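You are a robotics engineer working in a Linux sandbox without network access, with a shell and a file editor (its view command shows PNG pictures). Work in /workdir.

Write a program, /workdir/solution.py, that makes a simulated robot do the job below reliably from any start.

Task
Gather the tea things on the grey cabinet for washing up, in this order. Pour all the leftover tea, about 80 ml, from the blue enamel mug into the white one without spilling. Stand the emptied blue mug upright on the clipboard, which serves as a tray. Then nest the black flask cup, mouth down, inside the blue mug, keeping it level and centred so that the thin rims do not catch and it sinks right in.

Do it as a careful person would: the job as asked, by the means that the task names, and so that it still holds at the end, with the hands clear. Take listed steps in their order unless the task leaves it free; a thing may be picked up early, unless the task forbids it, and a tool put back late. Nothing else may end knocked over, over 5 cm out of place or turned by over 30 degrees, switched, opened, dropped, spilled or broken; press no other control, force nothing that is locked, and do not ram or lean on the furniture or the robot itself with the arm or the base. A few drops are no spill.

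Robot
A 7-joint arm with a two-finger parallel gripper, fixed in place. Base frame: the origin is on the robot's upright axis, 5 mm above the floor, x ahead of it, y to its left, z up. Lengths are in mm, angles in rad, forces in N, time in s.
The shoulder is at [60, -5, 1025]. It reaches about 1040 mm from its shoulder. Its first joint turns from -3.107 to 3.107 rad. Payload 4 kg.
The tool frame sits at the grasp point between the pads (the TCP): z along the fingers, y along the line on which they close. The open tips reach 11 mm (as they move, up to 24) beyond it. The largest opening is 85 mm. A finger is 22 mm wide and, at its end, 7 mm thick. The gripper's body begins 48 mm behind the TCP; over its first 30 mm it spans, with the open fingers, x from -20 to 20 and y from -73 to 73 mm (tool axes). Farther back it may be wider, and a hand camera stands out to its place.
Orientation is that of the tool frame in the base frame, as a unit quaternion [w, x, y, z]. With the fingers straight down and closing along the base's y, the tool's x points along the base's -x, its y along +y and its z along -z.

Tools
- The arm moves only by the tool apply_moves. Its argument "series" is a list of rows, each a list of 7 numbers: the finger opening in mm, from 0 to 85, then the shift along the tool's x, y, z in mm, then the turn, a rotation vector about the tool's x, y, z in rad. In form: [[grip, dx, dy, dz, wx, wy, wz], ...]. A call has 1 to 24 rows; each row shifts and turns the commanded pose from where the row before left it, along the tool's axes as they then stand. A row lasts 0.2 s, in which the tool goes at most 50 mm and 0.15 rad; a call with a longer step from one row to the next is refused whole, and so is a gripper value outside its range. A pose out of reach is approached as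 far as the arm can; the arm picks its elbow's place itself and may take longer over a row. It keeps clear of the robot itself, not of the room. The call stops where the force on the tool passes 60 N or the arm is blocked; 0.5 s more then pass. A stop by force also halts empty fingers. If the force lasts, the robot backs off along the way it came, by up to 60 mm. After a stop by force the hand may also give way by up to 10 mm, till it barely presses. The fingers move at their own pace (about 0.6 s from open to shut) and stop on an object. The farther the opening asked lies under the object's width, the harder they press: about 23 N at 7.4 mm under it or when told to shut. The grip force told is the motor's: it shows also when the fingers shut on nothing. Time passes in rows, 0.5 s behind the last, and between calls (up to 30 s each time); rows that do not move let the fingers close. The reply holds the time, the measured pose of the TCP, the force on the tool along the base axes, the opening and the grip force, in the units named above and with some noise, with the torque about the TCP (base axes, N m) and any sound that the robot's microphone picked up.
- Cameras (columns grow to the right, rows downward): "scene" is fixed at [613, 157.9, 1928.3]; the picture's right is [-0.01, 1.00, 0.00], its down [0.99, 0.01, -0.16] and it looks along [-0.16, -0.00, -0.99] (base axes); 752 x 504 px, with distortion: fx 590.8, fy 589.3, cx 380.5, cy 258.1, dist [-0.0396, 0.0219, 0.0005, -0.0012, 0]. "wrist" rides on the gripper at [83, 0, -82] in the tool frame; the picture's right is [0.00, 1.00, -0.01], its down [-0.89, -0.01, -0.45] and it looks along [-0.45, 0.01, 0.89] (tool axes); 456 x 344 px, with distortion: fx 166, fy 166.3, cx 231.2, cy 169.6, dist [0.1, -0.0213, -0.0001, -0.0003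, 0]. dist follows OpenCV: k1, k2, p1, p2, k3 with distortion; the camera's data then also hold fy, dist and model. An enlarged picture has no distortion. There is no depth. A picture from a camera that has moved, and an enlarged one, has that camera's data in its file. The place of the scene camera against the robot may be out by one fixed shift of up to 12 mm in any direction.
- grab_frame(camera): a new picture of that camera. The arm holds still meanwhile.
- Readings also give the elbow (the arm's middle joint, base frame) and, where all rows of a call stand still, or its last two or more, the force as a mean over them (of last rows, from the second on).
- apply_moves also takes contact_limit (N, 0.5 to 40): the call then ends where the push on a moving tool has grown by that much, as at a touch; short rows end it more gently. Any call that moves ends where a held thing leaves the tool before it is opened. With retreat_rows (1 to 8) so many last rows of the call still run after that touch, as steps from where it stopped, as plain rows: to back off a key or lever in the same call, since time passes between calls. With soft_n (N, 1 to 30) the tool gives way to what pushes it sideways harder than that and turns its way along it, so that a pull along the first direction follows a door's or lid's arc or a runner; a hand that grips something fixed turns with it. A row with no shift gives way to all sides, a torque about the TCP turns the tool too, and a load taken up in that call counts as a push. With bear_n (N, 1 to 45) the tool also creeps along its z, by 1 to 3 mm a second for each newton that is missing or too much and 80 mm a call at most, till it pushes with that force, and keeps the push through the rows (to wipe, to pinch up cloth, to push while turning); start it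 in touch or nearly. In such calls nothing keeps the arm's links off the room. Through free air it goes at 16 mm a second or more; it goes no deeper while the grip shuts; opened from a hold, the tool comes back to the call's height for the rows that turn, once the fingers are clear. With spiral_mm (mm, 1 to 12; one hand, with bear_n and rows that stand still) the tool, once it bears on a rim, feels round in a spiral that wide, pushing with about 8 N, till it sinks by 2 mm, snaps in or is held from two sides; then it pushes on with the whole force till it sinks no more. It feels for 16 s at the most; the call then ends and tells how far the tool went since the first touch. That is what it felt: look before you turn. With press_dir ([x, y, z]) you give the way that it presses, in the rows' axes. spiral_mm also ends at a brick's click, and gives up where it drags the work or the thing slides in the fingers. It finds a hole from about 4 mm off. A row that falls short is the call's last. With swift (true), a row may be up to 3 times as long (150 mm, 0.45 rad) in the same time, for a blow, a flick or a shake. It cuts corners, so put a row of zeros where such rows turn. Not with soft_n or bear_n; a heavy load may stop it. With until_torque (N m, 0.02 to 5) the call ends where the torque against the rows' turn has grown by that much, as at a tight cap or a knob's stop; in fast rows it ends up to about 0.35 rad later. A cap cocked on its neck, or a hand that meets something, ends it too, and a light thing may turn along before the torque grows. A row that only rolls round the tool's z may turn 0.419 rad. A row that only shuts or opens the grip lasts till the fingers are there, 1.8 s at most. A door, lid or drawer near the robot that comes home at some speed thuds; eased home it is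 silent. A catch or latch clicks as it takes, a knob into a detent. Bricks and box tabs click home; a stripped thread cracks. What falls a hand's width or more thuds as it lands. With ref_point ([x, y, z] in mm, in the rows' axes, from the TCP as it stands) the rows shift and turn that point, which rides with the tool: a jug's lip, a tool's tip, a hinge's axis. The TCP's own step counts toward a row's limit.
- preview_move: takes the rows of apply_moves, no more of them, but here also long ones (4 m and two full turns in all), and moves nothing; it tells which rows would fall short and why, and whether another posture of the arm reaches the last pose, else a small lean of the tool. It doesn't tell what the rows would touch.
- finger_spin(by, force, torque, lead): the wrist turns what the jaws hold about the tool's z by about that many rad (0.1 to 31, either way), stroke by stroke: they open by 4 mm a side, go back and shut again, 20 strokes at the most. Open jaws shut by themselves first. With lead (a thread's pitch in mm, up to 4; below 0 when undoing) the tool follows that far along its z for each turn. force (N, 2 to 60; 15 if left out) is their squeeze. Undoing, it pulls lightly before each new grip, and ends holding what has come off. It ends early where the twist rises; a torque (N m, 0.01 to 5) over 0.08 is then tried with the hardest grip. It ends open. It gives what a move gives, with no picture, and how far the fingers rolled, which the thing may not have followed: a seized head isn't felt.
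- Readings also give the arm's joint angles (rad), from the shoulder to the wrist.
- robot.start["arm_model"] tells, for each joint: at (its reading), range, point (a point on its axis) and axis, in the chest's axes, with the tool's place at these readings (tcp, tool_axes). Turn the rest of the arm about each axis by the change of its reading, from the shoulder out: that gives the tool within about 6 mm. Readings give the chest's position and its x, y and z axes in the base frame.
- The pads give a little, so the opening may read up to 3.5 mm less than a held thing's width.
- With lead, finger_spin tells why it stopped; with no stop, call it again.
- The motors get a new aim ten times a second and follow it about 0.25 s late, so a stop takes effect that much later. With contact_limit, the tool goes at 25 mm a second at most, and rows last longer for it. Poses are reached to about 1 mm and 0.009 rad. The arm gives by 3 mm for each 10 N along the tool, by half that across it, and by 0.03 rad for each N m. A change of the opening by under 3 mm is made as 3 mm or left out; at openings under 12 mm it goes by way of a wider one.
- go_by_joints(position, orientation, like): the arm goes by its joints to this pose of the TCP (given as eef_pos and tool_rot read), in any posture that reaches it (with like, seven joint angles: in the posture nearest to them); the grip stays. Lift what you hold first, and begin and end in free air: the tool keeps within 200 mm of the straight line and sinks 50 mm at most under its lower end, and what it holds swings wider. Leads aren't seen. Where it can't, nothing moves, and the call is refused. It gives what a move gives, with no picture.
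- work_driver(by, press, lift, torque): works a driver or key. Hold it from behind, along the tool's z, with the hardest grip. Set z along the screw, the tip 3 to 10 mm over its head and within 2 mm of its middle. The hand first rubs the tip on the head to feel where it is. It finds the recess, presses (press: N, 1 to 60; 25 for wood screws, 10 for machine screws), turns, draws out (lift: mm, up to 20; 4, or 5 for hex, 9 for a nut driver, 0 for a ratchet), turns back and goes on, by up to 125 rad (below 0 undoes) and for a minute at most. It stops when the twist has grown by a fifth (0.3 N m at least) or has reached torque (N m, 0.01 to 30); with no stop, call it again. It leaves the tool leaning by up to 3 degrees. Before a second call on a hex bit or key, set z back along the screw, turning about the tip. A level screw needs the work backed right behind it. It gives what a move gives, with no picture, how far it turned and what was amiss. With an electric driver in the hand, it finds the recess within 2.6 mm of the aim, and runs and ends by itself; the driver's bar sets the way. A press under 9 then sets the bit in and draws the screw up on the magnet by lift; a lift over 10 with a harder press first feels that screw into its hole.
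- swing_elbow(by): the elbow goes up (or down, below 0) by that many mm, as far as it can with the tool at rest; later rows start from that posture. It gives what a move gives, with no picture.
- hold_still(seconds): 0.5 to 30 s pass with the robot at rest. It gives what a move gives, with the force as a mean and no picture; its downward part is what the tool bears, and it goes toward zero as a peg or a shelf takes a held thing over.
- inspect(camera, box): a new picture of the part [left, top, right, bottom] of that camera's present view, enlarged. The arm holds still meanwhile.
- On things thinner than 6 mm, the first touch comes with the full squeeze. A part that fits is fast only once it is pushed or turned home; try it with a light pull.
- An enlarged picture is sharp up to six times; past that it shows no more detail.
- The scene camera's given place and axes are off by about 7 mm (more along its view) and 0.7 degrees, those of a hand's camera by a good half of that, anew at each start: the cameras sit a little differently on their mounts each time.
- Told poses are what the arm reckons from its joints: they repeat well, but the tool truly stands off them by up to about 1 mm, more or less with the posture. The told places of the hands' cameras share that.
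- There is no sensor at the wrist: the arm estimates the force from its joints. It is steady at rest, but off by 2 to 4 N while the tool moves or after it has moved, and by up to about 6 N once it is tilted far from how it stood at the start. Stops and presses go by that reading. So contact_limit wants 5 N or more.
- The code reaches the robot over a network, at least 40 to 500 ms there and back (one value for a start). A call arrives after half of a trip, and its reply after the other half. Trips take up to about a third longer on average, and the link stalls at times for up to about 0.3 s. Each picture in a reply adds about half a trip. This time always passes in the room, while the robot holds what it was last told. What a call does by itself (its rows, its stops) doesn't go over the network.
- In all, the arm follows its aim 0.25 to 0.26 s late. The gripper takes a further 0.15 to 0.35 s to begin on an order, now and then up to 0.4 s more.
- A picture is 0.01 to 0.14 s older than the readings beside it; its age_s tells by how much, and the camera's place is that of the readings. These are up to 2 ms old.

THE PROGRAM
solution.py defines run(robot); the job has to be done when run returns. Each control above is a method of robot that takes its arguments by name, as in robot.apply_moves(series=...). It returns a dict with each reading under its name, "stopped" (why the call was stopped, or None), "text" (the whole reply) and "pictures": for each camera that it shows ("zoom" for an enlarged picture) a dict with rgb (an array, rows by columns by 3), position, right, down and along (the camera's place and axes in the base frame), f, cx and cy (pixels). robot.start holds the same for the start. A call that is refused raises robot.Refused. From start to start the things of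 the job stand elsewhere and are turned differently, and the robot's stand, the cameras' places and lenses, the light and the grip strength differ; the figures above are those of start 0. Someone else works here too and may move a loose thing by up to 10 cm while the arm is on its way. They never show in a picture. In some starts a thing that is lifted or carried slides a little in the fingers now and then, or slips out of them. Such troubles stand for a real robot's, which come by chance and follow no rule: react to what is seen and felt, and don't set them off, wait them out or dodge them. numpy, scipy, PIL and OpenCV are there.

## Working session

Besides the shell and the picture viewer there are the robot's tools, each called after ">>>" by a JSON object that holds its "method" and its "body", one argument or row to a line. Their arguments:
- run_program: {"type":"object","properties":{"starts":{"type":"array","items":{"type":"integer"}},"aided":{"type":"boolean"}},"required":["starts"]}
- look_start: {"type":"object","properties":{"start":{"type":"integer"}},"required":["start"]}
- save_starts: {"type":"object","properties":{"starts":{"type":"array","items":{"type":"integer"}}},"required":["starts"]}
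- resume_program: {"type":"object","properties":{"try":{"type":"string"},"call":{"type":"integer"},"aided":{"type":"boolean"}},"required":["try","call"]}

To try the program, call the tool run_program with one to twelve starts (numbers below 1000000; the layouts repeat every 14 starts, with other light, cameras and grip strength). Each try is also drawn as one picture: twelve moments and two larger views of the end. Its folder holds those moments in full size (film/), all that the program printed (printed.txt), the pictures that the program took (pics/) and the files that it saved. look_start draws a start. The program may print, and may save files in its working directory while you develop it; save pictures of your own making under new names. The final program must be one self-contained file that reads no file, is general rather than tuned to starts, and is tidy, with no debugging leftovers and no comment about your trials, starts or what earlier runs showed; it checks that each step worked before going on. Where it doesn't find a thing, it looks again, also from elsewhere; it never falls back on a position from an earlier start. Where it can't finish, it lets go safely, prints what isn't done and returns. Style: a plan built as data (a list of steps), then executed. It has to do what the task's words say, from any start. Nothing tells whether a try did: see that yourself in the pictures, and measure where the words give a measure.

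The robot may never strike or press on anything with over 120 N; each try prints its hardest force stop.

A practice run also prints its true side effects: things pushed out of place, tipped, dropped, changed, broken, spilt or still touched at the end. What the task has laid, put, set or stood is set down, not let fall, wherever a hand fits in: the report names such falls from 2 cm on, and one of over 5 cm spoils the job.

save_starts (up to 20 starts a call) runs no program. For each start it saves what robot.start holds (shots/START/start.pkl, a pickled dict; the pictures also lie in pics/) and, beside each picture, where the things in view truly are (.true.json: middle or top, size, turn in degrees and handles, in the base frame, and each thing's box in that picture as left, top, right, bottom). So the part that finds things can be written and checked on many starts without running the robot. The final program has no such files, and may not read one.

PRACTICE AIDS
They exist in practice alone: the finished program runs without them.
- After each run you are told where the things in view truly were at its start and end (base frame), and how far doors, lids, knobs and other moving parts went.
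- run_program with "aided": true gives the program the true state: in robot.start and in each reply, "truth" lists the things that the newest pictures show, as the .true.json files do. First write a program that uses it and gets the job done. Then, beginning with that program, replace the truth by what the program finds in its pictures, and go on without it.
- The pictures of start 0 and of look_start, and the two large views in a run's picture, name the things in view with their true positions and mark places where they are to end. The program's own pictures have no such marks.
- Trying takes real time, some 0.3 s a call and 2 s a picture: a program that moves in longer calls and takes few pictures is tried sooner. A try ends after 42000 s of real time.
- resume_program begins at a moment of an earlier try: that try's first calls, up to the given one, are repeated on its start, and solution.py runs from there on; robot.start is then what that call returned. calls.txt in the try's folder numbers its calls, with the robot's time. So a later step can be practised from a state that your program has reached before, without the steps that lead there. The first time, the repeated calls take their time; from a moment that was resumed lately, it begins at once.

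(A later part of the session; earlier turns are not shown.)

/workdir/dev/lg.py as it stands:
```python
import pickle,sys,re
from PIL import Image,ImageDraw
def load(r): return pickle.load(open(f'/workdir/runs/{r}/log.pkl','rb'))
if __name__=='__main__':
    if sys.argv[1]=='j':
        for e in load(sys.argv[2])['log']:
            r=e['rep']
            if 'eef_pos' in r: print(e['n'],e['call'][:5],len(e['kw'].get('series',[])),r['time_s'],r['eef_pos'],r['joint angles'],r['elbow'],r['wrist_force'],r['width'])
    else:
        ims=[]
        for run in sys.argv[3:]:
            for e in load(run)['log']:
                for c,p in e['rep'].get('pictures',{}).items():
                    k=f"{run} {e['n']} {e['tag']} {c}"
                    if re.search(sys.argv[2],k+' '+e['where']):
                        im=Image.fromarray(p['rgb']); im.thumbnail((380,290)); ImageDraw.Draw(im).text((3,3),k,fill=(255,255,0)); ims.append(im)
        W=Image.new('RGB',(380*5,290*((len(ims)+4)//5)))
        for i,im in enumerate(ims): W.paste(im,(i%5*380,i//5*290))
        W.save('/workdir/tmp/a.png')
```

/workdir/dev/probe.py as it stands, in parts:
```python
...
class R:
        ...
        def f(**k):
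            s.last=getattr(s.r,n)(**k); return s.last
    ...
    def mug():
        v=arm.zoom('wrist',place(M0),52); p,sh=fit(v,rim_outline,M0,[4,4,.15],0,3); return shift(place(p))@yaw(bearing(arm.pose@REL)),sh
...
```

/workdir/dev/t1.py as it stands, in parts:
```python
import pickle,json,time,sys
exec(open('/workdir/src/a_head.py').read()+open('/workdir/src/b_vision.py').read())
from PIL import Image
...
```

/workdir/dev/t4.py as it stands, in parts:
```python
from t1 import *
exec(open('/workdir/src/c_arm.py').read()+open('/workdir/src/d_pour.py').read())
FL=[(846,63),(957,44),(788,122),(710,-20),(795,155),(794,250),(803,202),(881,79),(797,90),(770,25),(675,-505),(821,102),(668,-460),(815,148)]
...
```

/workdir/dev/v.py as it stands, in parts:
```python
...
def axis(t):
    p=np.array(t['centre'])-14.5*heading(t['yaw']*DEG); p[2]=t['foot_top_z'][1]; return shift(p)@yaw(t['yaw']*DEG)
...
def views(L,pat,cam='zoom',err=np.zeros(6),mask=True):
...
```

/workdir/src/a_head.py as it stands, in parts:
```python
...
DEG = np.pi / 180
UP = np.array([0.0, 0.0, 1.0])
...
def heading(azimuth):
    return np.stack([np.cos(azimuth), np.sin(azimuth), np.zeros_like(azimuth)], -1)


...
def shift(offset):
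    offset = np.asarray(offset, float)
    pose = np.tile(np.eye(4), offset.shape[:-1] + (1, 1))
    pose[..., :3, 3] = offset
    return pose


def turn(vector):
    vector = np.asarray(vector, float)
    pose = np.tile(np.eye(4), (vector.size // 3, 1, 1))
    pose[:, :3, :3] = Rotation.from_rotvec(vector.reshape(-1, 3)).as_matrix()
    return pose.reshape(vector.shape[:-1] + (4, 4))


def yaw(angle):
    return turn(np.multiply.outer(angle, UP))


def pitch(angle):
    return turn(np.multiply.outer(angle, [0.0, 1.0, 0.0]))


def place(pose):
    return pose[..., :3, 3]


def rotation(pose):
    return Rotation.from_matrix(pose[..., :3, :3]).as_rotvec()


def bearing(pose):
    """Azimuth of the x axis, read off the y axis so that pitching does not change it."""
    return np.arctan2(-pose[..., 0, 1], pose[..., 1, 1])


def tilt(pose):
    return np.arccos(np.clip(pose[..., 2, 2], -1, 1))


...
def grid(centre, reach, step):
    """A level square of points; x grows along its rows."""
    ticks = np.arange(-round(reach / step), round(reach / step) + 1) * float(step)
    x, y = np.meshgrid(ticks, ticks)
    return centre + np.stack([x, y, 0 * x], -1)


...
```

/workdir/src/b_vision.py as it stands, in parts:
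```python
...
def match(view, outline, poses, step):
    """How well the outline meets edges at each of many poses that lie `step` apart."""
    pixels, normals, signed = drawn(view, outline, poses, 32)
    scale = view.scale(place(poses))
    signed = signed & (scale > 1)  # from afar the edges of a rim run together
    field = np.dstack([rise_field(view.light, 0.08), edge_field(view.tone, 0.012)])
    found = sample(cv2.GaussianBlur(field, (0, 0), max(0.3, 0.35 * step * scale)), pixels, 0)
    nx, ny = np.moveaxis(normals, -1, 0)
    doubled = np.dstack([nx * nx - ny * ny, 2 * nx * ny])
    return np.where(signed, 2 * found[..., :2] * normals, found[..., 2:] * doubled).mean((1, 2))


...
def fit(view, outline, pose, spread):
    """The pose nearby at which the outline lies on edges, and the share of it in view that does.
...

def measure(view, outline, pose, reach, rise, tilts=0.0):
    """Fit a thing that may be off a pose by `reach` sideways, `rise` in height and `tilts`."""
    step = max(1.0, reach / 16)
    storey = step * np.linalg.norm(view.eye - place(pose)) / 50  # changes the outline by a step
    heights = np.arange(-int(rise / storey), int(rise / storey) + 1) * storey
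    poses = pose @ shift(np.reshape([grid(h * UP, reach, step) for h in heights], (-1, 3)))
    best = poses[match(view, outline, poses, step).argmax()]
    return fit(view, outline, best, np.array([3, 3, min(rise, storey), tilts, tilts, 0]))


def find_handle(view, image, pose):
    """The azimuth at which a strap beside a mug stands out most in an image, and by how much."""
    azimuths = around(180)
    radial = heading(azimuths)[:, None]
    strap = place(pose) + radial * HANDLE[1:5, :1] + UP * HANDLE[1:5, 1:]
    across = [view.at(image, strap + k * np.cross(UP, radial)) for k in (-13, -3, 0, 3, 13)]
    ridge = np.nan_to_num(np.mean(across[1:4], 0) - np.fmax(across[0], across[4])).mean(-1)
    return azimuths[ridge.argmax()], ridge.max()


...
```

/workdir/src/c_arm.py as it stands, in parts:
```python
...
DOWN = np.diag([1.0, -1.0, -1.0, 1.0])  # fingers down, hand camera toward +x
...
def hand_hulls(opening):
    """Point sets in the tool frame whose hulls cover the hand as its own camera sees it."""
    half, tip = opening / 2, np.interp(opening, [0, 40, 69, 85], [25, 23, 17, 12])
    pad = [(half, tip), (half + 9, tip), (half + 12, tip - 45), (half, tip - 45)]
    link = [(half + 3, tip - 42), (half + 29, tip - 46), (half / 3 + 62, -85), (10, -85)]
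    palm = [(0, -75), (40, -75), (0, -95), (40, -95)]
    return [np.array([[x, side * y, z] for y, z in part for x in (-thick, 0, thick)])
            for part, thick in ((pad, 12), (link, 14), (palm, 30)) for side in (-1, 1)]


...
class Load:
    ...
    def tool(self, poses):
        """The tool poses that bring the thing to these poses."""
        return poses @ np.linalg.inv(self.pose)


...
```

View /workdir/tmp/a.png

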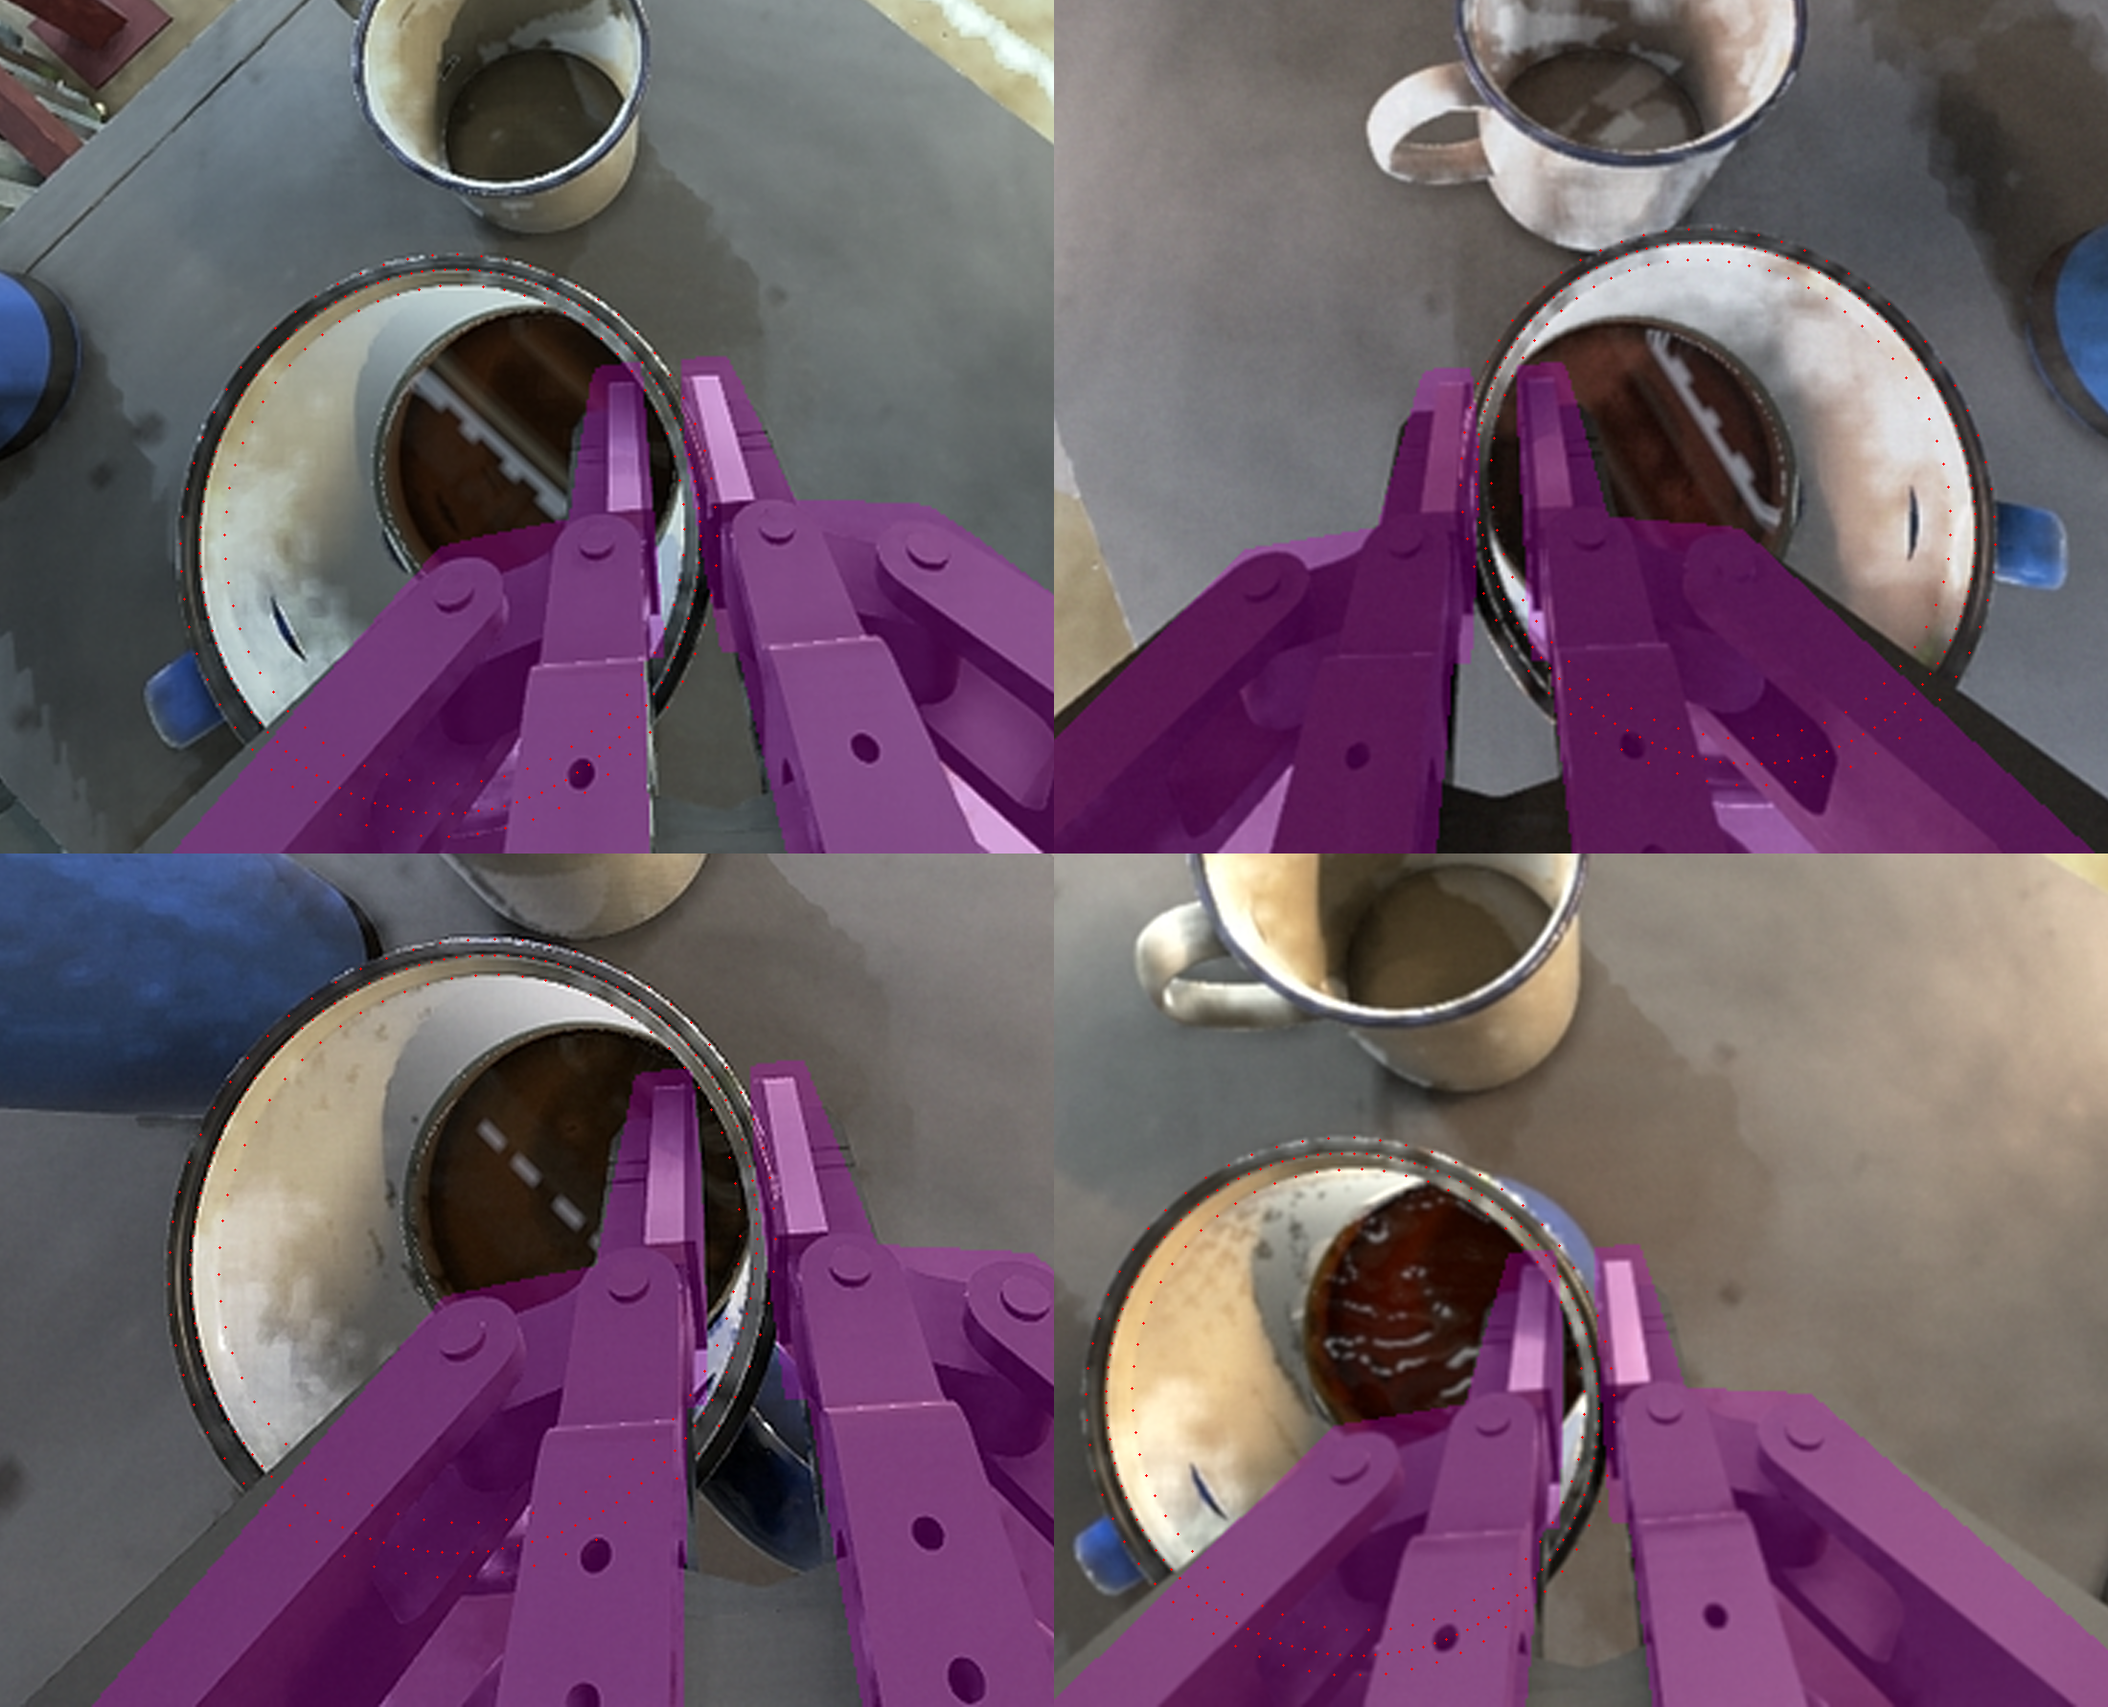

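```bash
cd /workdir && python3 - <<'E'
p='/workdir/src/b_vision.py'; s=open(p).read()
a=s.index("def measure("); b=s.index("def find_handle")
s=s[:a]+'''def measure(view, outline, pose, reach, rise, tilts=(0, 0)):
    """Fit a thing that may be off a pose by `reach` sideways, `rise` in height and `tilts`."""
    step = max(1.0, reach / 14)
    storey = step * np.linalg.norm(view.eye - place(pose)) / 50  # changes the outline by a step
    heights = np.arange(-int(rise / storey), int(rise / storey) + 1) * storey
    poses = pose @ shift([grid(h * UP, reach, step).reshape(-1, 3) for h in heights])
    score = match(view, outline, poses, step)
    starts = poses[np.arange(len(poses)), score.argmax(1)][np.argsort(-score.max(1))]
    if step > 1:
        return measure(view, outline, starts[0], min(14, 3 * step), rise, tilts)
    spread = np.array([3, 3, min(rise, storey), *tilts, 0])
    return max((fit(view, outline, start, spread) for start in starts[:3]), key=lambda f: f[1])


'''+s[b:]
s=s.replace('''    doubled = np.dstack([nx * nx - ny * ny, 2 * nx * ny])
    return np.where(signed, 2 * found[..., :2] * normals, found[..., 2:] * doubled).mean((1, 2))''','''    doubled = np.stack([nx * nx - ny * ny, 2 * nx * ny], -1)
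    return np.where(signed, 2 * found[..., :2] * normals, found[..., 2:] * doubled).mean((-1, -2))''')
open(p,'w').write(s)
p='/workdir/src/c_arm.py'; s=open(p).read()
s=s.replace("(half + 29, tip - 46), (half / 3 + 62, -85)","(half + 30, tip - 46), (half / 3 + 72, -85)")
open(p,'w').write(s)
E
cd dev && cat > v4.py <<'E'
from v import *
ERR={1:[-.35,.33,-4.64,.02,0,.14],2:[-.79,2.05,-5.72,-.27,-.08,.12],3:[1.42,.04,1.16,-.02,.11,-.07],10:[2.64,-1.2,-5.5,-.57,.19,-.04]}
for k,e in ERR.items():
    err=np.array(e)*[1,1,1,DEG,DEG,DEG]; L=load(f'007_start{k}'); T=L['start']['truth']; B=axis(T[0])
    g=views(L,'pregrasp')[0].tool; rel=inv(shift(-60*UP)@g)@shift(place(B))@yaw(bearing(g@DOWN)); h=bearing(B)-bearing(g@DOWN)
    side=np.sign(inv(rel)[1,3]); rel=rel@turn([side*4.5*DEG,0,0])
    for v,w in list(zip(views(L,'held mug.*',err=err),views(L,'held mug.*','wrist'))):
        t=min([t for t in w.truth if t['name']=='enamel mug'],key=lambda t:np.linalg.norm(t['centre']-place(v.tool@rel)))
        t0=time.time(); res=[measure(v,rim_outline,v.tool@rel@pitch(a*DEG),10,10,(.005,.1)) for a in (0,-8,8)]
        p,sh=max(res,key=lambda r:r[1]); d=inv(v.tool@rel)@p
        print(k,v.tag.ljust(16),np.array([r[1] for r in res]),place(d),rotation(d)[:2]/DEG,'tilt %.1f/%d'%(tilt(p)/DEG,t['tilt']),'err',(inv(p)@[*t['centre'],1])[:3]-(14.5*heading(h)-40*UP),'%.1f'%(time.time()-t0))
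E
python3 v4.py; sed -i '/g=views(L,.pregrasp.)/,$d' v1.py; python3 v1.py | grep survey
```

```text
1 held mug         [0.84 0.62 0.72] [ 0.52  1.25 -1.61] [ 0.08 -0.36] tilt 5.6/5 err [ 0.23  0.28 -0.44] 1.6
1 held mug begin   [0.87 0.86 0.74] [ 0.29  1.33 -1.3 ] [-0.02 -0.3 ] tilt 5.1/4 err [-0.6   0.4  -1.07] 1.4
1 held mug brink   [0.82 0.82 0.71] [ 1.21  0.68 -0.86] [-0.   -0.78] tilt 44.6/45 err [-0.22  0.98 -1.43] 1.4
1 held mug poured  [0.5 0.5 0.5] [-2.15  4.55 -5.39] [-0.02 -3.48] tilt 111.4/114 err [ 0.78 -2.09  2.84] 1.6
1 held mug over    [0.85 0.85 0.72] [ 0.74  1.35 -0.87] [-0.02 -0.57] tilt 5.3/5 err [-0.25  0.63 -1.07] 1.5
2 held mug         [0.88 0.88 0.76] [ 0.46 -0.76 -3.55] [-0.15 -2.31] tilt 5.8/6 err [ 0.72 -0.13  0.71] 1.4
2 held mug begin   [0.87 0.87 0.74] [ 0.39 -0.68 -2.78] [-0.13 -2.48] tilt 5.4/5 err [ 0.13 -1.03  0.94] 1.4
2 held mug brink   [0.83 0.84 0.73] [ 1.01 -0.96 -2.18] [-0.15 -2.08] tilt 43.1/42 err [ 0.9 -0.9  0.6] 1.5
2 held mug poured  [0.82 0.83 0.79] [ 0.93 -0.8  -2.88] [-0.09 -3.31] tilt 111.5/110 err [ 0.67 -0.78  0.73] 1.5
2 held mug over    [0.73 0.85 0.6 ] [-1.21 -1.06 -4.1 ] [  0.01 -10.54] tilt 11.7/12 err [ 1.38 -0.49  0.87] 1.7
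3 held mug         [0.9  0.88 0.77] [ 0.57  0.95 -1.42] [ 0.12 -1.44] tilt 5.5/5 err [ 0.65 -0.75 -1.26] 1.6
3 held mug begin   [0.91 0.91 0.66] [ 0.85  0.65 -1.2 ] [ 0.05 -1.11] tilt 4.7/4 err [ 0.01 -0.95 -1.08] 1.6
3 held mug brink   [0.87 0.87 0.61] [ 0.03  0.56 -2.1 ] [ 0.21 -1.73] tilt 43.1/43 err [ 0.19 -0.63 -1.01] 1.5
3 held mug poured  [0.9  0.88 0.7 ] [ 0.26  0.84 -1.75] [ 0.14 -1.56] tilt 112.9/112 err [ 0.31 -0.4  -0.93] 1.6
3 held mug over    [0.93 0.93 0.72] [ 0.94  0.71 -1.39] [ 0.13 -2.07] tilt 5.4/5 err [-0.2  -0.12 -1.28] 1.6
10 held mug         [0.82 0.78 0.82] [ 2.17  4.61 -3.36] [0.23 2.23] tilt 5.1/5 err [ 0.45 -1.44  1.73] 1.7
10 held mug begin   [0.84 0.83 0.67] [ 0.76  4.78 -3.11] [ 0.19 -1.14] tilt 4.5/6 err [ 0.46 -0.88  1.54] 1.6
10 held mug brink   [0.8  0.8  0.62] [ 0.77  4.87 -4.11] [ 0.35 -1.18] tilt 43.7/42 err [ 0.41 -1.22  2.53] 1.6
10 held mug poured  [0.57 0.54 0.44] [-0.6   2.69 -1.53] [ 0.22 -4.21] tilt 110.9/112 err [0.47 0.55 1.04] 1.6
10 held mug over    [0.76 0.86 0.62] [-0.52  3.38 -1.26] [-0.27 -5.68] tilt 7.5/7 err [-0.56  1.14 -0.15] 1.6
   survey blue mug   [-6.34 18.46 -6.83] 0.95 other 0.69 (  -1 0.69) (  -3 0.15) t1.1
   survey white mug  [-4.66 18.08 -6.87] 0.93 other 0.57 (  26 0.01) (  -2 0.40) t1.1
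   survey cup        [-3.72 19.2  -9.3 ] 0.82 other 0.34 ( 164 0.01) (  -4 0.03) t1.3
   survey blue mug   [  7.75  10.62 -26.33] 0.86 other 0.68 (  -2 0.68) (  -6 0.14) t1.2
   survey white mug  [ 10.17  11.2  -23.36] 0.89 other 0.54 ( -18 0.02) (   0 0.61) t1.1
   survey cup        [ 11.18  14.97 -30.95] 0.85 other 0.33 (  94 0.01) (  96 0.04) t1.2
   survey blue mug   [ 2.18 11.22 -7.11] 0.96 other 0.71 (   0 0.48) ( -70 0.05) t1.1
   survey white mug  [ 3.35 10.03 -7.66] 0.98 other 0.57 (  40 0.04) (   0 0.53) t1.1
   survey cup        [  3.17  12.24 -12.99] 0.83 other 0.26 (-170 0.02) (-162 0.05) t1.2
   survey blue mug   [  8.01 -12.35 -12.5 ] 0.96 other 0.62 (  -1 0.64) (  57 0.05) t1.1
   survey white mug  [ 11.11 -14.19 -12.94] 0.98 other 0.55 ( -10 0.05) (  -2 0.41) t1.1
   survey cup        [ 11.2  -11.33 -18.14] 0.83 other 0.24 (  30 0.01) ( 130 0.06) t1.2
```

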